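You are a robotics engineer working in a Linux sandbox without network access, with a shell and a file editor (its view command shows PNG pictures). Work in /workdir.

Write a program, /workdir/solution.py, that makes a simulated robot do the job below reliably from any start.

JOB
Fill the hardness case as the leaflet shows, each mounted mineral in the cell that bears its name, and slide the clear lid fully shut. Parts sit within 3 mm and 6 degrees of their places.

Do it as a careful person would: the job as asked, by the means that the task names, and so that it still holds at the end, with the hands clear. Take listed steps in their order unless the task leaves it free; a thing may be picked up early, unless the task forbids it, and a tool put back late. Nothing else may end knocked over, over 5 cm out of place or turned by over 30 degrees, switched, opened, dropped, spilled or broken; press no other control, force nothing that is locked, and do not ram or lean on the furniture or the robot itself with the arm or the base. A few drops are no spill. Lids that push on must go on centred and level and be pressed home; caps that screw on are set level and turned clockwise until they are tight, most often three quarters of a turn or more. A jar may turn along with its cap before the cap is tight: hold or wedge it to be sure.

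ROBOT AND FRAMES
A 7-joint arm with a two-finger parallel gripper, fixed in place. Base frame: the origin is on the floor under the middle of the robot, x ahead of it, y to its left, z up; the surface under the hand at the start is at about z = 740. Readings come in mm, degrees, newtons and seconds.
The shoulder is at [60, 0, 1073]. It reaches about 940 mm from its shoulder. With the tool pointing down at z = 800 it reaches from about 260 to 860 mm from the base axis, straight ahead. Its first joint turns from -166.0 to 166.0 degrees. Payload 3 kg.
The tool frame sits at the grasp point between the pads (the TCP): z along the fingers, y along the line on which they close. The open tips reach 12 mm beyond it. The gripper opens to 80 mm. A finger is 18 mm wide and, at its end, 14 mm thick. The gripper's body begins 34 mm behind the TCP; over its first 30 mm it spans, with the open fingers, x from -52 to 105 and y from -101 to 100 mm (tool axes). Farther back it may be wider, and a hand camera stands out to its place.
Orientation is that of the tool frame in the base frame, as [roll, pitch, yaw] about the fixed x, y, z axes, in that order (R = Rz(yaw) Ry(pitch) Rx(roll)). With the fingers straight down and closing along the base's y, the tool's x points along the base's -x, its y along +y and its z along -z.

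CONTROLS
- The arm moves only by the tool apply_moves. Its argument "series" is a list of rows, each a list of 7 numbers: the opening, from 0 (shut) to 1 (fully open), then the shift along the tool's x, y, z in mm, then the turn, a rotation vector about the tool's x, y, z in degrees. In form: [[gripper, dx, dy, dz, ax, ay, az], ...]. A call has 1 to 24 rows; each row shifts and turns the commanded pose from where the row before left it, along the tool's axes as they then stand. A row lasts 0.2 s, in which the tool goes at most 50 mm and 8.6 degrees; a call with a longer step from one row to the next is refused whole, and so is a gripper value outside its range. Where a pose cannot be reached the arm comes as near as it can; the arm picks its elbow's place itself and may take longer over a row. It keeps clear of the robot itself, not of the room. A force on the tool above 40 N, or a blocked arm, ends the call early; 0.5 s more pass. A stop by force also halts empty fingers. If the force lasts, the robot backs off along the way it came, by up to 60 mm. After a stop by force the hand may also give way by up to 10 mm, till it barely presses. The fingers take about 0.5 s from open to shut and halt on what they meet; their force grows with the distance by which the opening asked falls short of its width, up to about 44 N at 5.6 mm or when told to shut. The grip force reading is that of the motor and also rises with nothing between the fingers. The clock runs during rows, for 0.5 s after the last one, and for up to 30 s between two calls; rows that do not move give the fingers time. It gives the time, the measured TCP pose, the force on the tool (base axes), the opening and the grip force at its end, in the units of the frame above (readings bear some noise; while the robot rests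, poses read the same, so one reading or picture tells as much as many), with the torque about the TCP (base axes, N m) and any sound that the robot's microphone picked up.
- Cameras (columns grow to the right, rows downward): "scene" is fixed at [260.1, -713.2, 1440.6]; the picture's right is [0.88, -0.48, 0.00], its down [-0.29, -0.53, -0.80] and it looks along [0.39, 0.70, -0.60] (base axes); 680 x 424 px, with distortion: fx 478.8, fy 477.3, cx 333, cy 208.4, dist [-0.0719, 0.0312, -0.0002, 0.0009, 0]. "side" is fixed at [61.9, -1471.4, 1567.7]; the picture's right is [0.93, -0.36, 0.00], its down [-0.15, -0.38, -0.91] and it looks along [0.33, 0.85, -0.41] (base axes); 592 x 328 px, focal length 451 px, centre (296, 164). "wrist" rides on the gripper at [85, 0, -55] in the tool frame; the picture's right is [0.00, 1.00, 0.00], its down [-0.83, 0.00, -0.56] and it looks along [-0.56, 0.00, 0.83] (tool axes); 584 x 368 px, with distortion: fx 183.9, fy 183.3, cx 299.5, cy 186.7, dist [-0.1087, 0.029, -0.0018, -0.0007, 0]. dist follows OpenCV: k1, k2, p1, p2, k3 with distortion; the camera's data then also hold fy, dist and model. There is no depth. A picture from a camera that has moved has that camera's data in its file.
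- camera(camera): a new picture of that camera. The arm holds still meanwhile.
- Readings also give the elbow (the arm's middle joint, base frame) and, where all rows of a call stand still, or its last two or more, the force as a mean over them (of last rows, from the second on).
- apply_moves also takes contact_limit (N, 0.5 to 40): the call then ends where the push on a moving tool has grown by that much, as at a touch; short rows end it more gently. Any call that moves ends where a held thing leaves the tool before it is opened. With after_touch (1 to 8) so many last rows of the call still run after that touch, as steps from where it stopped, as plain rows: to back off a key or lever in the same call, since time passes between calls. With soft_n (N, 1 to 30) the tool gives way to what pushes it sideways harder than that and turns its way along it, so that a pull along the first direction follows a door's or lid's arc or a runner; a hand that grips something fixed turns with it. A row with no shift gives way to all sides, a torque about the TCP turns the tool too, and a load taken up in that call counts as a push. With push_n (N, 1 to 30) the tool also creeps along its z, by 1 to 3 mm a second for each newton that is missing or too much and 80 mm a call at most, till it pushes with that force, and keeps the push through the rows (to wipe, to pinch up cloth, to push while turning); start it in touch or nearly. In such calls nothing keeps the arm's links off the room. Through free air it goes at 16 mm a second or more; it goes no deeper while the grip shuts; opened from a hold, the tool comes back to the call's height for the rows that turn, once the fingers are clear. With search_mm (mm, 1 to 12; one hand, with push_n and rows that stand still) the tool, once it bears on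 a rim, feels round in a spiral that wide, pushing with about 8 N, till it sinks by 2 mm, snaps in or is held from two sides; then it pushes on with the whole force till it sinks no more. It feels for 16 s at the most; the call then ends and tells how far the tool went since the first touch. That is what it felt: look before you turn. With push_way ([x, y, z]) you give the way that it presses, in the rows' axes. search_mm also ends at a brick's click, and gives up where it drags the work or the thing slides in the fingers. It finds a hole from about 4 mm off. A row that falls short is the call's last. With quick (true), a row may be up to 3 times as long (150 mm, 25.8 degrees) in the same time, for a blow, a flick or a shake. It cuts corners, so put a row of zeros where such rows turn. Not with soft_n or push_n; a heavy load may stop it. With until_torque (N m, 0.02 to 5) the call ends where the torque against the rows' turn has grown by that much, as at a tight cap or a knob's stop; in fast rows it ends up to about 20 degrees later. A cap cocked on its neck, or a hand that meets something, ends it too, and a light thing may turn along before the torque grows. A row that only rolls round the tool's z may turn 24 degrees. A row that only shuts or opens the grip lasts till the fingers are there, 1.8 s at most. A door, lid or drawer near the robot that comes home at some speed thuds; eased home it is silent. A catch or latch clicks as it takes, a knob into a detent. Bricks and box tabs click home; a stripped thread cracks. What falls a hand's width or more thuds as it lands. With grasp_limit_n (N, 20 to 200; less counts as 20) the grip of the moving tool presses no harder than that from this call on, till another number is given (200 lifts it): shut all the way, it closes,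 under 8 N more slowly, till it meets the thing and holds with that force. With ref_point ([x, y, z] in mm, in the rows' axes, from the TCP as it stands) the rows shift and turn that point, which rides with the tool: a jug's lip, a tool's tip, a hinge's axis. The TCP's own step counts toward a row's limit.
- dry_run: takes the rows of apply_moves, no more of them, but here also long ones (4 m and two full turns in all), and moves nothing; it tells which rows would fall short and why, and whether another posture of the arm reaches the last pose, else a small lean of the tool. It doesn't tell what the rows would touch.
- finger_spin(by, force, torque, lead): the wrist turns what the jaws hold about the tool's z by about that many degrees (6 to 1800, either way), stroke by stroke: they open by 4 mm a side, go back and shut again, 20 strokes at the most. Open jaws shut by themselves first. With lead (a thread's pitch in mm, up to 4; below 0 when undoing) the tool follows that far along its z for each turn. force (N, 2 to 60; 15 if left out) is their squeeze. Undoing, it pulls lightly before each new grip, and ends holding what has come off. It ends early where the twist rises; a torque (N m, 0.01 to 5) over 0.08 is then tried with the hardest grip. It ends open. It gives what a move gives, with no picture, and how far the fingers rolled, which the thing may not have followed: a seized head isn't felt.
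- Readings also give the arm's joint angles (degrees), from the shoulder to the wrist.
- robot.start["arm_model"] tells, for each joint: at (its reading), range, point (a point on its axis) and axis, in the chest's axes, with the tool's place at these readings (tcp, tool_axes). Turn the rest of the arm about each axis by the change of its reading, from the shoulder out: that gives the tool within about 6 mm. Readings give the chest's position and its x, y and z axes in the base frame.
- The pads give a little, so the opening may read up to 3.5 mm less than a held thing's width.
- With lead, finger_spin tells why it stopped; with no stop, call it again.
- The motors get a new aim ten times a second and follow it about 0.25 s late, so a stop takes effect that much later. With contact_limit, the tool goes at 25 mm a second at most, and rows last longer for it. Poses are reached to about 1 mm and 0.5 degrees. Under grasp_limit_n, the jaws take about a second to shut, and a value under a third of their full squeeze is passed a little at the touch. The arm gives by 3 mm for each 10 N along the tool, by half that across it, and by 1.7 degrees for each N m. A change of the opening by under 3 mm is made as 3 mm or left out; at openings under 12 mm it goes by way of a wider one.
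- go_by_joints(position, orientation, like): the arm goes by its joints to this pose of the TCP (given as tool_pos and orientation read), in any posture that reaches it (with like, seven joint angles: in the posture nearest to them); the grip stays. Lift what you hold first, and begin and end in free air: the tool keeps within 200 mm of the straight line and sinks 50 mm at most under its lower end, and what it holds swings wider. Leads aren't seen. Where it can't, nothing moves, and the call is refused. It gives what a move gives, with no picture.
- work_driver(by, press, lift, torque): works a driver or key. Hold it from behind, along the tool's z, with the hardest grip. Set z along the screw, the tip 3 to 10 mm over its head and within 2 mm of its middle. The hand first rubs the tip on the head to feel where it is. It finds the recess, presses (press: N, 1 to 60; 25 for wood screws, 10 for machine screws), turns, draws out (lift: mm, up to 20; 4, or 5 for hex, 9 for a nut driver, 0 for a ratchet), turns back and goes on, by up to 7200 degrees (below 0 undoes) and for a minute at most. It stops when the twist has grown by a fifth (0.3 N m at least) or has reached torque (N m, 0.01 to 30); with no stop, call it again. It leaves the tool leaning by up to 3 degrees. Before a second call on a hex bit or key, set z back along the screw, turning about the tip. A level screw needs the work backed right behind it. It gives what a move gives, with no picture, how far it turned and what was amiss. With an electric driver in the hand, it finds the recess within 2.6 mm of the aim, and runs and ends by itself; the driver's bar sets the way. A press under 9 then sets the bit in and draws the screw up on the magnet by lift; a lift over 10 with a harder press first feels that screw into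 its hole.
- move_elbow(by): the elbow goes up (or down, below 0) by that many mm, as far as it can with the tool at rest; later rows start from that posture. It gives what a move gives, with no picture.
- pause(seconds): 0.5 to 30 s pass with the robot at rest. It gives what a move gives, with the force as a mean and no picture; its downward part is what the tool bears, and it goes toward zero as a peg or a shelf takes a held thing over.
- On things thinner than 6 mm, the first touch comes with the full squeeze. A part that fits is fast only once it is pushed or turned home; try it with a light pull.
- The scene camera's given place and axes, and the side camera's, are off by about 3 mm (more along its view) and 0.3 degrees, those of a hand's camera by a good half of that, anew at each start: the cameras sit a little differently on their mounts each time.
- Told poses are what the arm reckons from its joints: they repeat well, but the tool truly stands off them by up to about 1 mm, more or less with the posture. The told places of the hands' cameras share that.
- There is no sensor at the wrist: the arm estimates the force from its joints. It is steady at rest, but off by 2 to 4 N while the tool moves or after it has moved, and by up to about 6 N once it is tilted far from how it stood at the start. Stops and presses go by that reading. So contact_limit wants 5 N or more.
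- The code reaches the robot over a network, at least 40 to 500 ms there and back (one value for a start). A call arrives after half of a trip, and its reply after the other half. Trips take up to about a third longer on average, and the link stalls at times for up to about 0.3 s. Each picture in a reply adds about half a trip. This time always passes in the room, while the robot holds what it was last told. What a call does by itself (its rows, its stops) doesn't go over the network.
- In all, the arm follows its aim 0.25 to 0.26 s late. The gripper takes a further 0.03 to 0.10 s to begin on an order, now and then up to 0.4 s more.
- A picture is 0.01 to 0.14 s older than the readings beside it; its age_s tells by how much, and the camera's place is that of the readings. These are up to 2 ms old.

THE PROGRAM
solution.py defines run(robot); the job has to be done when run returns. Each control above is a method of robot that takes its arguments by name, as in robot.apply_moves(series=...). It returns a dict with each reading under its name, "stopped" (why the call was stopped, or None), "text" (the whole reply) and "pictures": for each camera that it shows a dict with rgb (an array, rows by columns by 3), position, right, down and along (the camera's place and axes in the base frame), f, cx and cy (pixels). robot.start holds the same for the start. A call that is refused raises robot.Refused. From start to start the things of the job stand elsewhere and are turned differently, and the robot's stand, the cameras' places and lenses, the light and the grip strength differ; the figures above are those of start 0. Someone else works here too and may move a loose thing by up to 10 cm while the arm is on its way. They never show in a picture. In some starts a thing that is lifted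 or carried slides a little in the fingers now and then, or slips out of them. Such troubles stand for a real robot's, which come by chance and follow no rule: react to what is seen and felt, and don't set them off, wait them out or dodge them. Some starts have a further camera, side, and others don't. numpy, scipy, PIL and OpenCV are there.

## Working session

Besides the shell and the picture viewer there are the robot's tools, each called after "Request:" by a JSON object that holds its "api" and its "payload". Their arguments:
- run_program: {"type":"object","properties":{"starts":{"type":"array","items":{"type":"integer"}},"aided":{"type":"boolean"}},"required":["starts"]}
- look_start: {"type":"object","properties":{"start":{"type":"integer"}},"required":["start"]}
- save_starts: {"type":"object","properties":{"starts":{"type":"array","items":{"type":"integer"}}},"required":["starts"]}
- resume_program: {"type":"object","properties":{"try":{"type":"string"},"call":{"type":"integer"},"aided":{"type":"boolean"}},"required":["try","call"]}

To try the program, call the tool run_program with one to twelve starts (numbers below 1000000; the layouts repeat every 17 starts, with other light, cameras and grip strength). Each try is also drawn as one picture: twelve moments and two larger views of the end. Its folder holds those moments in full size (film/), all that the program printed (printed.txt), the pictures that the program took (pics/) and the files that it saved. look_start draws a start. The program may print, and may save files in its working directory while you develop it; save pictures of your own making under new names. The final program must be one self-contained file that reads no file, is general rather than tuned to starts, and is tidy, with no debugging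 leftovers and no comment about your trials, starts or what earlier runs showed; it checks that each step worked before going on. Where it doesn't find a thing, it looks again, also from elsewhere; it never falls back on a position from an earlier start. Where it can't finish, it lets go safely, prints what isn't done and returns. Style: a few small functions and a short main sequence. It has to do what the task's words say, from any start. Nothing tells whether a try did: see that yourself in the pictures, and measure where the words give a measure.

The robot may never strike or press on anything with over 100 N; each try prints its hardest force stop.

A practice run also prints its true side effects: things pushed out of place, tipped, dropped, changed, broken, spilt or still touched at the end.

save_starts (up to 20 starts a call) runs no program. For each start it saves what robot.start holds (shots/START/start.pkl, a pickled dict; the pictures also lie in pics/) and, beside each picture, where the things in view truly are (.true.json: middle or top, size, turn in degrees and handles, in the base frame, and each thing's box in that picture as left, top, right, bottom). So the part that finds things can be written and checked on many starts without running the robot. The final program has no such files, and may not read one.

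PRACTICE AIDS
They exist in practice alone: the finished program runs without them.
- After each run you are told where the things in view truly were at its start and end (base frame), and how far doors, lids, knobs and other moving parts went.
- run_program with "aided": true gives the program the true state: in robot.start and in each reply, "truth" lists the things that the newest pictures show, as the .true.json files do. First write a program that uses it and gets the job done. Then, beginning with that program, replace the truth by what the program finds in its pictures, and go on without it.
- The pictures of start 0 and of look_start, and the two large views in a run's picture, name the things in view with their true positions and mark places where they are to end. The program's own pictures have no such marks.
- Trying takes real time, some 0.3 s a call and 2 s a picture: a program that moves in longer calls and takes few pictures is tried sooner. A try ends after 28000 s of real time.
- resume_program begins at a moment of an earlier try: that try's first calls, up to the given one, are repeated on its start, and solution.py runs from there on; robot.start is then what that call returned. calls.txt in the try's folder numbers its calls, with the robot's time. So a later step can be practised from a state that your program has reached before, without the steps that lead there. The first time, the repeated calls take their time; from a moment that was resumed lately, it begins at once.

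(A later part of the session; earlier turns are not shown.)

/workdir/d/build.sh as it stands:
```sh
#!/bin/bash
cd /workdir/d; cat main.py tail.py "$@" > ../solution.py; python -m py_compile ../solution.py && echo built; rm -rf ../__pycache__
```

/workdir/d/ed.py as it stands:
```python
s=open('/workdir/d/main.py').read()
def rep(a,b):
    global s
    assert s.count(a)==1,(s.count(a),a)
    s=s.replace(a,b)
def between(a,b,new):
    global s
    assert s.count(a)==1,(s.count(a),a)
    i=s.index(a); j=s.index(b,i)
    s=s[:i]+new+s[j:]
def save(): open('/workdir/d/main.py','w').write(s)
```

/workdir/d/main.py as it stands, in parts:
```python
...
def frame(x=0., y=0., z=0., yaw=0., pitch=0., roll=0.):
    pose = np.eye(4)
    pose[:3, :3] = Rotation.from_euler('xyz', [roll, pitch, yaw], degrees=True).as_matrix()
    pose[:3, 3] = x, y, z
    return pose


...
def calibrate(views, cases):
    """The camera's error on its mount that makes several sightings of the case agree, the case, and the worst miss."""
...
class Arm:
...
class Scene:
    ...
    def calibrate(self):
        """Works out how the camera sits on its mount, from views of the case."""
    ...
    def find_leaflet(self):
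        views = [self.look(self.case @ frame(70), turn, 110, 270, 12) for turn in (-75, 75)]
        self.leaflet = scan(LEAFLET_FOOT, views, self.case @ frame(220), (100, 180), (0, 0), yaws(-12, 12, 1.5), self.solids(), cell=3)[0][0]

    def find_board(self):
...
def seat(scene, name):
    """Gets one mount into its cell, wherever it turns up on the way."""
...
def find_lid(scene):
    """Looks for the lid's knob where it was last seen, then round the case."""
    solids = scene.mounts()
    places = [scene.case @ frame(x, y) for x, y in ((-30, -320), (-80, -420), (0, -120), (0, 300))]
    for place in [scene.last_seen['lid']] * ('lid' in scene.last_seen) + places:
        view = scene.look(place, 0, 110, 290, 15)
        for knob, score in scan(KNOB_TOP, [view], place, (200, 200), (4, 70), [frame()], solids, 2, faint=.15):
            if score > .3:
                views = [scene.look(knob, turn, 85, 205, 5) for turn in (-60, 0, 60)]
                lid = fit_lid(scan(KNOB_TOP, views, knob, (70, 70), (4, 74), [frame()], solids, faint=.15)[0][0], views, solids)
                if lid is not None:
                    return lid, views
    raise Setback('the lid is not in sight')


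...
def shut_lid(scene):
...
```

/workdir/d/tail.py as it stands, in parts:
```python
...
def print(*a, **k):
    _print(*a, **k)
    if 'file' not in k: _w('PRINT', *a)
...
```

```bash
cd /workdir/d; sed -n 1,95p ../runs/011_start2/dev.txt | cut -c1-230
```

```text
   1.4    fit <genexpr> CASE [0] [753.6 -26.9 740.    1.8   0.1  -0.3] d [-0.4  1.1  0.  -0.3  0.1 -1.2] 0.74
   1.4    fit <genexpr> CASE [0] [695.8 -28.8 739.7   1.8   0.8  -0.3] d [-0.1  1.2 -0.3 -0.3  0.8 -1.2] 0.55
   1.4    fit <genexpr> CASE [0] [754.7  -5.6 737.4   2.3  -0.3   0.2] d [ 2.7  0.3 -2.6  0.2 -0.3 -0.7] 0.51
   1.4    fit <genexpr> CASE [0] [755.5 -43.7 738.    2.3  -0.2   0.6] d [ 1.9  6.2 -2.   0.6 -0.2 -0.7] 0.54
   1.4    fit <genexpr> CASE [0] [754.5   8.3 737.1   1.3  -0.4  -0.7] d [ 2.2 -5.9 -2.9 -0.7 -0.4 -1.7] 0.53
   4.8    fit track_case CASE [1] [752.1 -27.1 739.8   1.8  -0.2  -0.1] d [-1.5 -0.2 -0.2  0.2 -0.4  0. ] 0.77
   4.8 find_case [752.1 -27.1 739.8   1.8   0.    0. ] ([751.0, -28.0], [740.0, 803.0], -88.0, 0)
  17.3    fit <genexpr> CASE [2] [752.  -28.1 739.7   1.9  -0.2  -0.1] d [-0.2 -1.  -0.2 -0.1 -0.2  0.1] 0.77
  17.3    fit <genexpr> CASE [3] [752.2 -27.3 739.7   1.8  -0.3  -0. ] d [ 0.2 -0.2 -0.1 -0.  -0.3 -0. ] 0.78
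  17.3    fit <genexpr> CASE [4] [752.2 -27.2 739.6   1.8  -0.3  -0. ] d [ 0.1 -0.  -0.2 -0.  -0.3  0. ] 0.78
  17.3    fit <genexpr> CASE [5] [751.1 -26.8 739.6   1.8  -0.    0.1] d [-1.   0.4 -0.2  0.1 -0.   0. ] 0.77
  17.3 calibrate [-0.3 -0.  -0.5  0.2 -0.  -0. ] [751.3 -27.6 739.9   1.8   0.    0. ] ([751.0, -28.0], [740.0, 803.0], -88.0, 0)
  33.2    fit find_board BOARD [8, 9] [730.2 230.4 739.9   0.1   0.   -0. ] d [ 0.9  1.1 -0.1 -0.   0.   0.1] 0.80
  33.2 find_board [730.2 230.4 739.9   0.1   0.   -0. ] ([730.0, 230.0], [740.0, 752.0], -90.0, 0) [937.2 -41.6 740.    0.    0.    0. ] ([1031.0, -44.0], [740.0, 1005.0], -89.0, 0)
  46.9 survey 
          apatite [828.  381.1 750.   57.7   0.    0. ] ([828.0, 380.0], [740.0, 775.0], -122.0, 0)
          fluorite [726.3 284.4 758.9  27.6   0.    0. ] ([726.0, 284.0], [749.0, 784.0], -63.0, 0)
          talc [730.7 154.3 759.2   3.6   0.    0. ] ([730.0, 154.0], [749.0, 787.0], -86.0, 0)
          quartz [808.5 184.5 759.4  72.4   0.    0. ] ([808.0, 184.0], [749.0, 783.0], -108.0, 0)
          calcite [652.4 230.2 759.    2.3   0.    0. ] ([652.0, 230.0], [749.0, 782.0], -88.0, 0)
          corundum [674.8 385.3 750.5   3.3   0.    0. ] ([675.0, 385.0], [740.0, 775.0], 93.0, 0)
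          topaz [710.4 226.4 758.9   7.    0.    0. ] ([710.0, 226.0], [749.0, 786.0], 6.0, 0)
          orthoclase [652.3 154.  759.    5.8   0.    0. ] ([652.0, 154.0], [749.0, 782.0], -84.0, 0)
          gypsum [825.5 304.6 759.1  82.6   0.    0. ] ([825.0, 304.0], [749.0, 783.0], -97.0, 0)
  46.9 plan_grip talc (array([730.7, 154.3, 771.2,  93.6,   0. ,   0. ]), array([ 0.,  0., 12., 90.,  0.,  0.])) 8.2 ([730.0, 154.0], [749.0, 787.0], -86.0, 0)
  55.4    fit pick MOUNT [14] [730.2 154.5 759.1   4.1   0.    0. ] d [-0.5  0.2 -0.   0.   0.   0.5] 0.71
  60.9    move 32 True [730.2 154.5 771.1  94.1  -0.    0. ] miss [0.3 0.8 1.1] [0.6, -0.3, 0.0]
  63.9 pick talc [ -0.7   0.  -13.1   0.   -0.    0. ] [730.5 155.1 842.2  94.1   0.    0.1] ([731.0, 154.0], [819.0, 858.0], -86.0, 0)
  68.5    fit measure_held HELD_MOUNT [15] [807.9  32.5 832.8   1.9  -0.5   7. ] d [ 0.6  0.   0.8 -0.  -0.1 -0. ] 0.66
  68.5 measure_held [ -0.1   0.  -12.3  -0.   -0.2  -0. ] [807.9  32.5 832.8   1.9  -0.5   7. ] ([807.0, 31.0], [820.0, 862.0], -178.0, 7)
  68.5    fit track_case CASE [15] [751.5 -27.8 740.    1.8  -0.1   0.1] d [ 0.1 -0.3  0.2  0.1 -0.1  0. ] 0.78
  70.7    fit measure_held HELD_MOUNT [16] [808.1  32.6 793.7   1.9  -0.5   7. ] d [ 0.1  0.2 -0.6 -0.  -0.   0. ] 0.71
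  70.7 measure_held [  0.    0.2 -12.9   0.   -0.2  -0. ] [808.1  32.6 793.7   1.9  -0.5   7. ] ([807.0, 31.0], [782.0, 824.0], -178.0, 7)
  70.7    fit track_case CASE [16] [751.4 -27.9 739.8   1.9  -0.2   0.1] d [-0.1 -0.  -0.3  0.1 -0.2  0. ] 0.78
  72.7    move 40 True [807.5  30.8 788.6   1.9   0.2   7. ] miss [-0.3 -0.2 -0.3] [0.4, -1.1, -0.3]
  74.2    move 41 True [807.5  30.8 782.6   1.9   0.2   7. ] miss [0.1 0.3 0.4] [0.4, -1.7, -0.5]
  75.7    move 42 True [807.5  30.8 778.5   1.9   0.2   7. ] miss [-0.  -0.1 -0.1] [-0.5, -0.8, -0.2]
  76.9    move 43 True [807.6  28.8 778.    1.9   0.2   7. ] miss [0.4 0.4 0.1] [-0.3, -1.4, -0.2]
  78.5    move 44 True [807.6  29.  774.1   1.9   0.2   7. ] miss [-0.  -0.1  0.7] [2.0, -0.7, 1.0]
  87.8    fit track_case CASE [17, 18] [751.5 -27.8 739.7   1.8  -0.   -0. ] d [ 0.1  0.1 -0.1 -0.  -0.  -0. ] 0.74
  87.8    fit is_seated MOUNT [17, 18] [806.8  31.6 760.7   1.7  -2.8   1.7] d [-0.8 -0.5  1.   1.7 -2.8 -0.1] 0.69
  87.8 is_seated talc True [807.6  32.1] ([807.0, 31.0], [750.0, 788.0], -178.0, 0)
  87.8 plan_grip calcite (array([652.4, 230.2, 771. ,   2.3,   0. ,   0. ]), array([ 0.,  0., 12.,  0.,  0.,  0.])) 8.0 ([652.0, 230.0], [749.0, 782.0], -88.0, 0)
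  91.1    fit pick MOUNT [19] [652.4 230.5 759.    2.3  -0.    0. ] d [ 0.   0.3  0.1  0.  -0.  -0.1] 0.70
  96.5    move 55 True [652.4 230.5 771.    2.3  -0.    0. ] miss [0.3 0.1 0.7] [0.1, -0.4, -0.2]
  99.6 pick calcite [ -0.4   0.  -12.7   0.    0.2   0. ] [652.4 230.1 843.    2.2  -0.2   0.2] ([652.0, 230.0], [820.0, 853.0], -88.0, 0)
 104.7    fit measure_held HELD_MOUNT [20] [811.9 -83.7 827.9   1.9   0.1  -3.9] d [ 0.5  0.4 -3.6 -0.  -0.   0. ] 0.78
 104.7 measure_held [  0.1   0.4 -16.2   0.    0.2  -0. ] [811.9 -83.7 827.9   1.9   0.1  -3.9] ([811.0, -84.0], [816.0, 852.0], -88.0, 4)
 104.7    fit track_case CASE [20] [751.2 -27.7 739.9   1.8  -0.1  -0. ] d [-0.2  0.1  0.2 -0.  -0.1 -0. ] 0.77
 106.3    fit measure_held HELD_MOUNT [21] [811.1 -83.8 831.2   2.    0.   -3.9] d [-0.  -0.4 -0.1 -0.  -0.   0. ] 0.77
 106.3 measure_held [  0.1   0.1 -16.4   0.1   0.1  -0. ] [811.1 -83.8 831.2   2.    0.   -3.9] ([810.0, -84.0], [820.0, 855.0], -88.0, 4)
 106.3    fit track_case CASE [21] [751.1 -27.8 740.    1.8  -0.1   0. ] d [-0.1 -0.1  0.1  0.  -0.1 -0. ] 0.78
 108.5    fit measure_held HELD_MOUNT [22] [811.1 -83.8 793.5   2.    0.1  -3.9] d [ 0.3  0.1  0.1 -0.   0.1  0. ] 0.76
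 108.5 measure_held [  0.3   0.1 -16.2   0.1   0.2  -0. ] [811.1 -83.8 793.5   2.    0.1  -3.9] ([810.0, -84.0], [782.0, 818.0], -88.0, 4)
 108.5    fit track_case CASE [22] [751.1 -27.6 739.9   1.8  -0.1   0. ] d [ 0.1  0.1 -0.   0.  -0.1  0. ] 0.79
 110.6    move 65 True [810.6 -83.1 791.3   1.7  -0.2  -4. ] miss [ 0.  -0.5  0.4] [-0.2, 0.2, -0.9]
 112.3    move 66 True [810.6 -83.1 785.3   1.7  -0.2  -4. ] miss [-0.4 -0.2 -0.8] [-0.2, -0.3, 0.8]
 113.7    move 67 True [810.6 -83.1 782.1   1.7  -0.2  -4. ] miss [0.2 0.5 1. ] [0.7, -0.6, 0.9]
 114.8    move 68 True [810.5 -82.  781.6   1.7  -0.2  -4. ] miss [-0.  -0.6 -0.3] [0.7, -0.5, 0.3]
 116.3    move 69 True [810.6 -82.1 776.8   1.7  -0.2  -4. ] miss [0.6 0.3 1. ] [0.7, -1.6, 1.1]
 125.4    fit track_case CASE [23, 24] [751.4 -27.5 739.9   1.8  -0.1   0. ] d [ 0.2  0.2 -0.   0.  -0.1 -0. ] 0.72
 125.4    fit is_seated MOUNT [23, 24] [810.4 -83.3 760.9   1.5  -2.5   1.2] d [-0.8  0.3  1.   1.2 -2.5 -0.3] 0.71
 125.4 is_seated calcite True [811.2 -83.6] ([810.0, -84.0], [750.0, 783.0], -88.0, 0)
 125.4 plan_grip gypsum (array([821.8, 305.1, 770.6,  -7.4, -18. ,  -0. ]), array([  0. ,   3.7,  11.4, -90. , -18. ,   0. ])) 5.5 ([825.0, 304.0], [749.0, 783.0], -97.0, 0)
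 129.3    fit pick MOUNT [25] [823.1 304.9 759.1  82.9   0.    0. ] d [-0.   2.4 -0.1  0.   0.   0.3] 0.64
 135.3    move 80 True [819.4 305.4 770.5  -7.1 -18.   -0. ] miss [ 0.2 -0.5 -0.4] [0.1, 0.1, 0.7]
 138.3 pick gypsum [ -0.2   0.  -11.5   0.   18.1   0. ] [819.6 305.  841.8  -6.9 -18.1   0.1] ([825.0, 304.0], [821.0, 854.0], -97.0, 0)
 145.2    move 84 True [577.  397.8 781.3  37.6 -20.    0. ] miss [ 0.4 -0.1 -0.2] [0.1, 0.2, 0.2]
 145.2    stop 85 stopped in row 13: the force on the tool changed by as much  [576.9, 397.8, 761.4] [0.6, 1.0, 0.8] 33.4
 148.6    move 85 False [577.  397.8 758.3  37.6 -20.    0. ] miss [-0.1 -0.   3.1] [0.6, 1.0, 0.8]
 153.4 set_aside [580.  400.1 750.4  37.6  -1.9   0. ]
 166.7 survey 
          apatite [828.  381.1 750.   57.7   0.    0. ] ([828.0, 380.0], [740.0, 775.0], -122.0, 0)
          fluorite [726.9 284.6 759.6  27.7   0.    0. ] ([726.0, 284.0], [749.0, 784.0], -63.0, 0)
          quartz [808.5 184.5 759.4  72.4   0.    0. ] ([808.0, 184.0], [749.0, 783.0], -108.0, 0)
          corundum [675.5 385.6 750.1   3.3   0.    0. ] ([675.0, 385.0], [740.0, 775.0], 93.0, 0)
          topaz [710.4 226.4 758.9   7.    0.    0. ] ([710.0, 226.0], [749.0, 786.0], 6.0, 0)
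          orthoclase [652.3 154.  759.    5.8   0.    0. ] ([652.0, 154.0], [749.0, 782.0], -84.0, 0)
          gypsum [581.6 401.6 749.7  36.7   0.    0. ] ([582.0, 401.0], [740.0, 774.0], -53.0, 0)
 166.7 plan_grip gypsum (array([581.6, 401.6, 761.7, 126.7,   0. ,   0. ]), array([ 0.,  0., 12., 90.,  0.,  0.])) 9.7 ([582.0, 401.0], [740.0, 774.0], -53.0, 0)
 172.3    fit pick MOUNT [30] [581.5 401.4 749.6  37.3   0.    0. ] d [-0.2 -0.1 -0.   0.   0.   0.6] 0.70
 178.2    move 100 True [581.5 401.4 761.6 127.3  -0.    0. ] miss [-0.1  0.5  0.5] [0.0, -0.9, 0.5]
 181.4 pick gypsum [ -0.4   0.  -12.5   0.   -0.1   0. ] [581.6 401.3 842.4 127.4   0.1  -0. ] ([582.0, 401.0], [820.0, 854.0], -53.0, 0)
 187.6    fit measure_held HELD_MOUNT [31] [809.5 -25.4 832.    2.   -0.2   2.2] d [ 0.7  0.4  1.5 -0.  -0.3 -0. ] 0.69
 187.6 measure_held [  0.3   0.4 -11.   -0.   -0.4  -0. ] [809.5 -25.4 832.    2.   -0.2   2.2] ([809.0, -26.0], [820.0, 855.0], -178.0, 2)
 187.6    fit track_case CASE [31] [751.5 -27.7 739.6   1.8  -0.1   0. ] d [ 0.1 -0.3 -0.3  0.  -0.1  0. ] 0.79
 189.7    fit measure_held HELD_MOUNT [32] [809.6 -25.8 787.7   1.5  -0.1   2.1] d [ 0.6  0.2 -4.6 -0.   0.1 -0. ] 0.70
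 189.7 measure_held [  1.    0.6 -15.6  -0.   -0.3  -0. ] [809.6 -25.8 787.7   1.5  -0.1   2.1] ([809.0, -27.0], [777.0, 812.0], -179.0, 2)
 189.7    fit track_case CASE [32] [751.2 -27.5 739.7   1.8  -0.1   0.1] d [-0.3  0.3  0.1  0.1 -0.1 -0. ] 0.76
 191.3    fit measure_held HELD_MOUNT [33] [809.1 -25.9 792.2   1.6  -0.1   2.1] d [-0.1 -0.1 -0.2 -0.   0.  -0. ] 0.69
 191.3 measure_held [  0.9   0.4 -15.8  -0.   -0.3  -0. ] [809.1 -25.9 792.2   1.6  -0.1   2.1] ([808.0, -27.0], [782.0, 817.0], -179.0, 2)
 191.3    fit track_case CASE [33] [751.4 -27.5 739.5   1.9  -0.2   0. ] d [ 0.2 -0.  -0.2  0.  -0.2  0. ] 0.77
 193.5    move 110 True [808.5 -26.5 789.9   1.9   0.3   2. ] miss [-0.5 -0.2 -0.1] [-0.8, -1.2, -0.7]
 195.0    move 111 True [808.5 -26.5 783.9   1.9   0.3   2. ] miss [0.6 0.1 0. ] [-0.5, -0.5, -0.8]
 196.4    move 112 True [808.5 -26.5 781.3   1.9   0.3   2. ] miss [-0.1  0.1  0.3] [0.3, 0.0, -0.6]
```

```bash
cd /workdir/d && cat > bias.py <<'E'
import re,sys,glob,numpy as np
np.set_printoptions(suppress=True,precision=2)
num=lambda s:[float(x) for x in re.findall(r'-?\d+\.?\d*',s)]
for d in sorted(glob.glob('/workdir/runs/'+sys.argv[1])):
    rows=[];seat=[];F=[];L=open(d+'/dev.txt').read().split('\n');pk=[]
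    for i,l in enumerate(L):
        w=l.split()
        if len(w)>2 and w[1]=='measure_held' and 'None' not in l:
            n=num(l[7:]); rows.append((n[6]-n[12],n[0],n[1]))
        if len(w)>2 and w[1]=='pick' and 'None' not in l:
            n=num(l[7:]); pk.append(n[0])
        if 'fit is_seated' in l: seat.append(num(l.split(' d ')[1])[:3])
        if len(w)>2 and w[1]=='calibrate' and 'None' not in l: n=num(l[7:]); c=(n[6]-n[12],n[7]-n[13])
        if len(w)>2 and w[1]=='move' and i+1<len(L) and 'track_case' in L[i+1]: F.append(num(l.split('miss')[1])[3:6])
    print(d[-11:],'block err x, held x, held y',np.mean(rows,0) if rows else '','pick x',np.mean(pk).round(2) if pk else '','case err',np.round(c,1) if rows else '','seat',np.mean(seat,0),np.std(seat,0),'F',np.mean(F,0))
E
python bias.py '011*'; grep -c . ../runs/011_start0/dev.txt; grep -n "stop\|PRINT\|False" ../runs/011_start*/dev.txt | cut -c1-220
```

```text
/011_start0 block err x, held x, held y [0.16 0.88 0.51] pick x 0.18 case err [-0.7  0.8] seat [-0.23 -0.16  0.55] [0.37 0.5  0.37] F [ 1.66 -0.03  2.84]
/011_start2 block err x, held x, held y [0.91 0.55 0.31] pick x -0.91 case err [0.3 0.4] seat [-0.43 -0.13  0.37] [0.36 0.44 0.47] F [ 0.97 -0.36  0.31]
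271
../runs/011_start0/dev.txt:46: 107.2    stop 57 stopped in row 5: the held thing left the tool; the commande [536.3, 377.5, 820.8] [0.8, -0.9, 0.7] 0.0
../runs/011_start0/dev.txt:47: 109.0    move 57 False [536.9 377.1 842.   81.   -0.1  -0. ] miss [ -0.6   0.4 -21.2] [0.8, -0.9, 0.7]
../runs/011_start0/dev.txt:48: 109.0 PRINT Trying again: stopped in row 5: the held thing left the tool; the commanded pose is now the measured one
../runs/011_start0/dev.txt:197: 416.4    stop 241 stopped in row 7: the held thing left the tool; the commande [667.2, 388.8, 842.9] [1.8, 0.2, 1.2] 0.0
../runs/011_start0/dev.txt:198: 418.6    move 241 False [667.8 388.9 842.   59.9  -0.1  -0. ] miss [-0.6 -0.1  0.9] [1.8, 0.2, 1.2]
../runs/011_start0/dev.txt:199: 418.6 PRINT Trying again: stopped in row 7: the held thing left the tool; the commanded pose is now the measured one
../runs/011_start2/dev.txt:69: 145.2    stop 85 stopped in row 13: the force on the tool changed by as much  [576.9, 397.8, 761.4] [0.6, 1.0, 0.8] 33.4
../runs/011_start2/dev.txt:70: 148.6    move 85 False [577.  397.8 758.3  37.6 -20.    0. ] miss [-0.1 -0.   3.1] [0.6, 1.0, 0.8]
../runs/011_start2/dev.txt:122: 251.7    stop 150 stopped in row 6: the held thing left the tool; the commande [652.2, 154.5, 842.4] [0.3, -0.6, -1.2] 0.0
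../runs/011_start2/dev.txt:123: 253.4    move 150 False [652.4 154.6 842.   96.1  -0.    0.1] miss [-0.2 -0.1  0.4] [0.3, -0.6, -1.2]
../runs/011_start2/dev.txt:124: 253.4 PRINT Trying again: stopped in row 6: the held thing left the tool; the commanded pose is now the measured one
../runs/011_start2/dev.txt:161: 332.8    stop 196 stopped in row 13: the force on the tool changed by as much  [641.5, 301.4, 775.6] [-0.4, -0.5, 0.9] 33.6
../runs/011_start2/dev.txt:162: 336.1    move 196 False [640.7 300.6 770.8  27.4 -32.    0. ] miss [0.8 0.8 4.8] [-0.4, -0.5, 0.9]
```

```bash
cd /workdir/d && python - <<'E'
from ed import *
rep("""    places = [scene.case @ frame(x, y) for x, y in ((-30, -320), (-80, -420), (0, -120), (0, 300))]
    for place in [scene.last_seen['lid']] * ('lid' in scene.last_seen) + places:
""","""    places = [scene.case @ frame(x, y) for x, y in ((-30, -320), (-80, -420), (0, -120), (0, 300))]
    for place in [scene.last_seen.get('lid', places[0]), *places]:
""")
save()
E
cat > lidonly.py <<'E'

def _run(robot):
    scene = Scene(Arm(robot))
    scene.calibrate(); scene.find_leaflet(); scene.find_board()
    try: shut_lid(scene); print('lid done')
    except Setback as e: print('FAIL', e)
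E
./build.sh lidonly.py
```

```text
built
```

Request:
{"api": "run_program", "payload": {"starts": [0,1,2,3], "aided": true}}

```text
start 0: the program ran to its end; ended at 96 s after 55 calls; force stops 0; side effects: none; picture: runs/012_start0/film.png
truly, at the start (base frame, mm): hardness case middle [680.0, -22.0, 771.0], turned -91.0 degrees; mounted talc middle [680.0, 154.0, 768.0], turned -86.0 degrees; mounted gypsum middle [758.0, 306.0, 766.0], turned -97.0 degrees; mounted calcite middle [538.0, 377.0, 756.0], turned 171.0 degrees; mounted fluorite middle [779.0, 183.0, 766.0], turned -10.0 degrees; mounted apatite middle [674.0, 296.0, 767.0], turned -179.0 degrees; mounted orthoclase middle [586.0, 220.0, 766.0], turned 2.0 degrees; mounted quartz middle [615.0, 318.0, 766.0], turned -166.0 degrees; mounted topaz middle [669.0, 389.0, 759.0], turned 60.0 degrees; mounted corundum middle [670.0, 203.0, 766.0], turned 83.0 degrees; sliding lid middle [653.0, -316.0, 769.0], turned 9.0 degrees
truly, at the end (base frame, mm): hardness case middle [680.0, -19.0, 771.0], turned -91.0 degrees; mounted talc middle [680.0, 154.0, 768.0], turned -86.0 degrees; mounted gypsum middle [758.0, 306.0, 766.0], turned -97.0 degrees; mounted calcite middle [538.0, 377.0, 756.0], turned 171.0 degrees; mounted fluorite middle [779.0, 183.0, 766.0], turned -10.0 degrees; mounted apatite middle [674.0, 296.0, 767.0], turned -179.0 degrees; mounted orthoclase middle [586.0, 220.0, 766.0], turned 2.0 degrees; mounted quartz middle [615.0, 318.0, 766.0], turned -166.0 degrees; mounted topaz middle [669.0, 389.0, 759.0], turned 60.0 degrees; mounted corundum middle [670.0, 203.0, 766.0], turned 83.0 degrees; sliding lid middle [679.0, -23.0, 805.0], turned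 89.0 degrees; hardness case leaflet middle [955.0, -29.0, 873.0], turned -85.0 degrees; mineral board middle [680.0, 230.0, 746.0], turned -90.0 degrees; lid board middle [645.0, -287.0, 748.0], turned -89.0 degrees
lid done

start 1: the program ran to its end; ended at 90 s after 59 calls; force stops 0; side effects: none; picture: runs/012_start1/film.png
truly, at the start (base frame, mm): hardness case middle [562.0, 19.0, 771.0], turned -95.0 degrees; mounted talc middle [772.0, 431.0, 759.0], turned 119.0 degrees; mounted gypsum middle [541.0, 427.0, 757.0], turned 83.0 degrees; mounted calcite middle [574.0, 281.0, 765.0], turned -145.0 degrees; mounted fluorite middle [708.0, 204.0, 766.0], turned -81.0 degrees; mounted apatite middle [724.0, 369.0, 767.0], turned -105.0 degrees; mounted orthoclase middle [598.0, 195.0, 766.0], turned 85.0 degrees; mounted quartz middle [732.0, 295.0, 766.0], turned -79.0 degrees; mounted topaz middle [534.0, 368.0, 768.0], turned -67.0 degrees; mounted corundum middle [656.0, 224.0, 766.0], turned -92.0 degrees; sliding lid middle [502.0, -333.0, 769.0], turned 14.0 degrees
truly, at the end (base frame, mm): hardness case middle [562.0, 21.0, 771.0], turned -96.0 degrees; mounted talc middle [772.0, 431.0, 759.0], turned 119.0 degrees; mounted gypsum middle [541.0, 427.0, 757.0], turned 83.0 degrees; mounted calcite middle [574.0, 281.0, 765.0], turned -145.0 degrees; mounted fluorite middle [708.0, 204.0, 766.0], turned -81.0 degrees; mounted apatite middle [724.0, 369.0, 767.0], turned -105.0 degrees; mounted orthoclase middle [598.0, 195.0, 766.0], turned 85.0 degrees; mounted quartz middle [732.0, 295.0, 766.0], turned -79.0 degrees; mounted topaz middle [534.0, 368.0, 768.0], turned -67.0 degrees; mounted corundum middle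 [656.0, 224.0, 766.0], turned -92.0 degrees; sliding lid middle [562.0, 17.0, 805.0], turned 84.0 degrees; mineral board middle [630.0, 280.0, 746.0], turned -90.0 degrees; lid board middle [594.0, -297.0, 748.0], turned -87.0 degrees; hardness case leaflet middle [909.0, 148.0, 873.0], turned -86.0 degrees
lid done

start 2: the program ran to its end; ended at 122 s after 68 calls; force stops 0; side effects: none; picture: runs/012_start2/film.png
truly, at the start (base frame, mm): hardness case middle [751.0, -28.0, 771.0], turned -88.0 degrees; mounted talc middle [730.0, 154.0, 768.0], turned -86.0 degrees; mounted gypsum middle [825.0, 304.0, 766.0], turned -97.0 degrees; mounted calcite middle [652.0, 230.0, 765.0], turned -88.0 degrees; mounted fluorite middle [726.0, 284.0, 766.0], turned -63.0 degrees; mounted apatite middle [828.0, 380.0, 758.0], turned -122.0 degrees; mounted orthoclase middle [652.0, 154.0, 766.0], turned -84.0 degrees; mounted quartz middle [808.0, 184.0, 766.0], turned -108.0 degrees; mounted topaz middle [710.0, 226.0, 768.0], turned 6.0 degrees; mounted corundum middle [675.0, 385.0, 757.0], turned 93.0 degrees; sliding lid middle [713.0, -408.0, 767.0], turned 10.0 degrees
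truly, at the end (base frame, mm): hardness case middle [699.0, -39.0, 771.0], turned -87.0 degrees; mounted talc middle [730.0, 154.0, 768.0], turned -86.0 degrees; mounted gypsum middle [825.0, 304.0, 766.0], turned -97.0 degrees; mounted calcite middle [652.0, 230.0, 765.0], turned -88.0 degrees; mounted fluorite middle [726.0, 284.0, 766.0], turned -63.0 degrees; mounted apatite middle [828.0, 380.0, 758.0], turned -122.0 degrees; mounted orthoclase middle [652.0, 154.0, 766.0], turned -84.0 degrees; mounted quartz middle [808.0, 184.0, 766.0], turned -108.0 degrees; mounted topaz middle [710.0, 226.0, 768.0], turned 6.0 degrees; mounted corundum middle [675.0, 385.0, 757.0], turned 93.0 degrees; sliding lid middle [699.0, -43.0, 805.0], turned 93.0 degrees; mineral board middle [730.0, 230.0, 746.0], turned -90.0 degrees; lid board middle [717.0, -312.0, 748.0], turned -103.0 degrees; hardness case leaflet middle [1031.0, -44.0, 873.0], turned -89.0 degrees
lid done

start 3: the program ran to its end; ended at 92 s after 64 calls; force stops 0; side effects: none; picture: runs/012_start3/film.png
truly, at the start (base frame, mm): hardness case middle [629.0, 17.0, 771.0], turned -90.0 degrees; mounted talc middle [658.0, 315.0, 768.0], turned 89.0 degrees; mounted gypsum middle [591.0, 439.0, 757.0], turned 33.0 degrees; mounted calcite middle [576.0, 317.0, 765.0], turned -75.0 degrees; mounted fluorite middle [708.0, 204.0, 766.0], turned -81.0 degrees; mounted apatite middle [715.0, 359.0, 767.0], turned 153.0 degrees; mounted orthoclase middle [552.0, 204.0, 766.0], turned -84.0 degrees; mounted quartz middle [767.0, 437.0, 757.0], turned 54.0 degrees; mounted topaz middle [492.0, 428.0, 759.0], turned -46.0 degrees; mounted corundum middle [523.0, 262.0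, 766.0], turned -179.0 degrees; sliding lid middle [551.0, -285.0, 769.0], turned 109.0 degrees; lid board middle [607.0, -267.0, 748.0], turned -95.0 degrees
truly, at the end (base frame, mm): hardness case middle [629.0, 18.0, 771.0], turned -90.0 degrees; mounted talc middle [658.0, 315.0, 768.0], turned 89.0 degrees; mounted gypsum middle [591.0, 439.0, 757.0], turned 33.0 degrees; mounted calcite middle [576.0, 317.0, 765.0], turned -75.0 degrees; mounted fluorite middle [708.0, 204.0, 766.0], turned -81.0 degrees; mounted apatite middle [715.0, 359.0, 767.0], turned 153.0 degrees; mounted orthoclase middle [552.0, 204.0, 766.0], turned -84.0 degrees; mounted quartz middle [767.0, 437.0, 757.0], turned 54.0 degrees; mounted topaz middle [492.0, 428.0, 759.0], turned -46.0 degrees; mounted corundum middle [523.0, 262.0, 766.0], turned -179.0 degrees; sliding lid middle [630.0, 14.0, 805.0], turned 90.0 degrees; hardness case leaflet middle [894.0, 14.0, 873.0], turned -92.0 degrees; mineral board middle [630.0, 280.0, 746.0], turned -90.0 degrees; lid board middle [607.0, -267.0, 748.0], turned -95.0 degrees
lid done
```

```bash
cd /workdir/d; grep -v "PANE\|genexpr" ../runs/012_start2/dev.txt | cut -c1-200; grep -h "find_lid \[\|orient_lid \[" ../runs/012*/dev.txt
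```

```text
   4.9    fit track_case CASE [1] [757.  -26.  739.3   3.7   0.   -0.2] d [ 3.5  0.8 -0.7  0.1 -0.1  1.9] 0.42
  10.8    fit track_case CASE [3] [699.7 -38.7 739.7   3.7  -0.2  -0. ] d [-1.  -0.2 -0.  -0.  -0.1 -0.1] 0.78
  10.8 find_case [699.7 -38.7 739.7   3.7   0.    0. ] ([698.0, -39.0], [740.0, 803.0], -86.0, 0)
  22.8 calibrate [-0.3  0.  -0.5  0.2 -0.   0. ] [698.8 -38.8 740.    3.7   0.    0. ] ([698.0, -39.0], [740.0, 803.0], -86.0, 0)
  39.4    fit find_board BOARD [10, 11] [729.9 230.1 739.9   0.1   0.   -0. ] d [ 1.3 -0.5 -0.1 -0.   0.   0.1] 0.76
  39.4 find_board [729.9 230.1 739.9   0.1   0.   -0. ] ([730.0, 230.0], [740.0, 752.0], -90.0, 0) [938.3 -45.7 740.    0.    0.    0. ] ([1031.0, -44.0], [740.0, 1005.0], -89.0, 0)
  55.6    fit fit_lid KNOB [13, 14, 15] [ 713.2 -407.4  758.9   -0.    -0.     0. ] d [-0.3  0.7  0.9  0.  -0.  -0. ] 0.70
  55.6    fit fit_lid None [13, 14, 15] [ 713.5 -406.5  758.9   10.4   -2.6    5.1] d [ 0.3  0.2  0.1 -0.1  0.1  0.1] 0.48
  55.6 find_lid [ 713.5 -406.5  758.9   10.4   -2.6    5.1] ([713.0, -408.0], [742.0, 792.0], 10.0, 6)
  77.4 orient_lid [ 713.5 -406.5  758.9   10.4   -2.6    5.1] ([713.0, -408.0], [742.0, 792.0], 10.0, 6)
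  82.3    fit take_lid KNOB [20] [ 713.5 -406.6  758.9   10.4   -2.6    5.1] d [-0.1 -0.   0.   0.  -0.  -0. ] 0.73
  86.5    move 44 True [ 713.1 -408.   773.3   10.4   -2.6    5.1] miss [ 0.1  1.2 -0.6] [0.2, -1.1, 0.0]
  87.6    fit knob_in_hand KNOB [21] [ 713.3 -405.5  759.4   10.3   -2.8    5.1] d [-0.1  0.1  0.2  0.  -0.  -0. ] 0.67
  93.2    fit knob_in_hand KNOB [22] [ 714.5 -283.2  828.7   93.5   -0.     0. ] d [-0.  -0.4 -0.1  0.  -0.   0. ] 0.56
  93.2    fit track_case CASE [22] [698.6 -39.2 740.1   3.9   0.    0. ] d [-0.2 -0.4  0.1  0.   0.   0.2] 0.66
  96.1    move 50 True [ 713.7 -260.3  813.6   93.9    0.     0. ] miss [ 0.5  0.  -0.8] [-0.5, -1.0, -2.0]
  96.1    fit knob_in_hand KNOB [23] [ 714.6 -260.7  799.2   93.9   -0.     0. ] d [-0.  -0.5 -0.1  0.  -0.   0. ] 0.58
  96.1    fit track_case CASE [23] [698.7 -39.4 740.1   3.5   0.    0. ] d [-0.  -0.3  0.   0.   0.  -0.3] 0.74
  98.4    move 52 True [ 710.9 -237.7  813.6   93.5    0.     0. ] miss [-0.   0.2 -0.2] [0.9, -0.8, -2.6]
  98.4    fit knob_in_hand KNOB [24] [ 711.  -238.   799.4   93.9   -0.     0. ] d [-0.1 -0.2 -0.5  0.  -0.   0. ] 0.61
  98.4    fit track_case CASE [24] [698.7 -39.4 740.1   3.8  -0.   -0. ] d [ 0.1  0.1  0.  -0.  -0.   0.3] 0.70
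 100.3    move 54 True [ 711.  -224.6  812.4   93.8    0.     0. ] miss [ 0.  -0.2 -0.6] [0.2, -1.9, -1.6]
 100.3    fit knob_in_hand KNOB [25] [ 711.3 -225.2  798.2   93.9   -0.     0. ] d [-0.  -0.4 -0.1  0.   0.   0. ] 0.56
 100.3    fit track_case CASE [25] [698.7 -39.4 740.    3.8  -0.   -0. ] d [ 0.  -0.  -0.1 -0.  -0.   0. ] 0.70
 102.7    move 56 True [ 709.7 -203.7  811.3   93.8    0.     0. ] miss [-0.6 -0.4 -0.2] [0.0, -1.4, -3.0]
 102.7    fit knob_in_hand KNOB [26] [ 709.5 -204.5  797.    93.9   -0.     0. ] d [-0.  -0.5 -0.5  0.  -0.   0. ] 0.59
 102.7    fit track_case CASE [26] [698.9 -38.9 740.    3.7   0.   -0. ] d [ 0.2  0.5 -0.  -0.   0.  -0.1] 0.69
 107.2    move 58 True [ 704.7 -128.3  811.7   93.7    0.     0. ] miss [-0.3 -0.5 -0.4] [0.1, -0.7, -2.6]
 107.2    fit knob_in_hand KNOB [27] [ 704.5 -129.3  797.6   93.6   -0.     0.1] d [-0.1 -0.2 -0.1  0.  -0.   0. ] 0.62
 107.2    fit track_case CASE [27] [699.  -38.9 739.7   3.7  -0.    0. ] d [ 0.1 -0.1 -0.3  0.  -0.   0. ] 0.59
 112.1    move 60 True [699.  -39.6 811.   93.7   0.    0. ] miss [-0.  -2.2  0.7] [-0.3, -3.3, -1.6]
 112.1    fit knob_in_hand KNOB [28] [699.3 -42.3 797.9  93.8   0.1   0.1] d [-0.1 -0.4 -0.3  0.  -0.   0. ] 0.61
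 112.1    fit track_case CASE [28] [699.  -38.5 740.    3.5  -0.1  -0. ] d [ 0.   0.4  0.4 -0.  -0.1 -0.2] 0.64
 112.1 slide_lid ([699.0, -43.0], [794.0, 818.0], 93.0, 0) ([699.0, -39.0], [740.0, 803.0], -87.0, 0)
 121.4    fit track_case CASE [29, 30] [698.9 -38.3 740.    3.6  -0.1  -0.1] d [-0.   0.2 -0.  -0.1 -0.1  0. ] 0.67
 121.4    fit lid_is_shut KNOB [29, 30] [699.5 -42.3 796.2   3.5   0.    0. ] d [ 0.3  0.2 -1.1  0.   0.   0. ] 0.68
 121.4 lid_is_shut True ([699.0, -43.0], [793.0, 817.0], 93.0, 0) ([699.0, -39.0], [740.0, 803.0], -87.0, 0)
 121.4 PRINT lid done
  51.9 find_lid [ 652.4 -315.   760.7    9.4   -0.1    0.2] ([653.0, -316.0], [757.0, 781.0], 9.0, 0)
  51.9 orient_lid [ 652.4 -315.   760.7    9.4   -0.1    0.2] ([653.0, -316.0], [757.0, 781.0], 9.0, 0)
  43.3 find_lid [ 503.1 -331.6  760.3   14.4   -7.3   -1.5] ([502.0, -333.0], [742.0, 796.0], 14.0, 7)
  49.6 orient_lid [ 503.1 -331.6  760.3   14.4   -7.3   -1.5] ([502.0, -333.0], [742.0, 796.0], 14.0, 7)
  55.6 find_lid [ 713.5 -406.5  758.9   10.4   -2.6    5.1] ([713.0, -408.0], [742.0, 792.0], 10.0, 6)
  77.4 orient_lid [ 713.5 -406.5  758.9   10.4   -2.6    5.1] ([713.0, -408.0], [742.0, 792.0], 10.0, 6)
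  42.5 find_lid [ 551.2 -282.9  761.1   18.3   -0.    -0.2] ([551.0, -285.0], [757.0, 781.0], 109.0, 0)
  57.9 orient_lid [ 551.2 -282.9  761.1  108.3    0.2   -0. ] ([551.0, -285.0], [757.0, 781.0], 109.0, 0)
```

View /workdir/runs/012_start2/film.png

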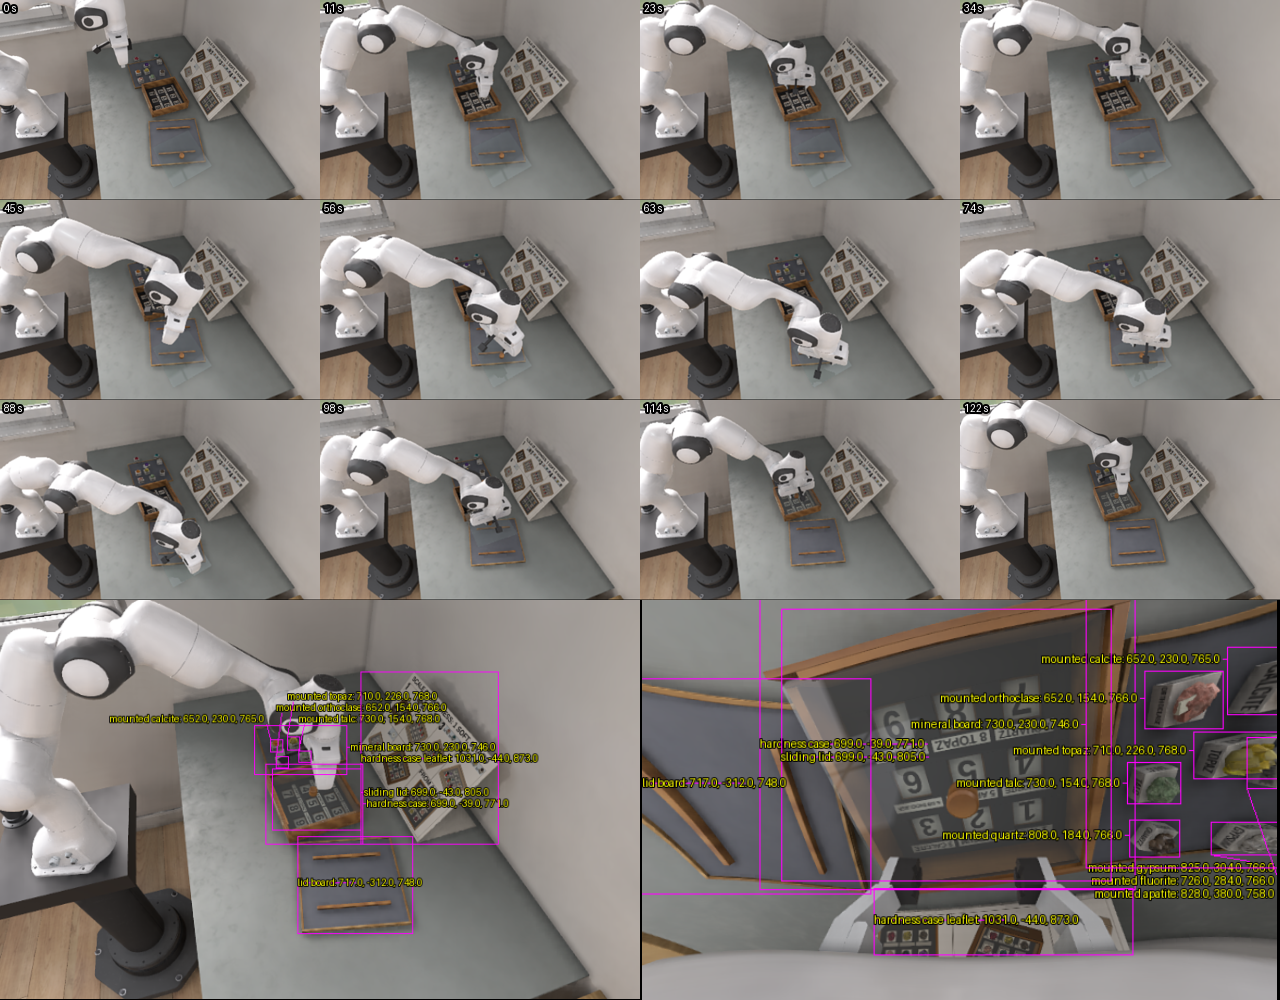

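```bash
cd /workdir/d && ./build.sh
```

```text
built
```

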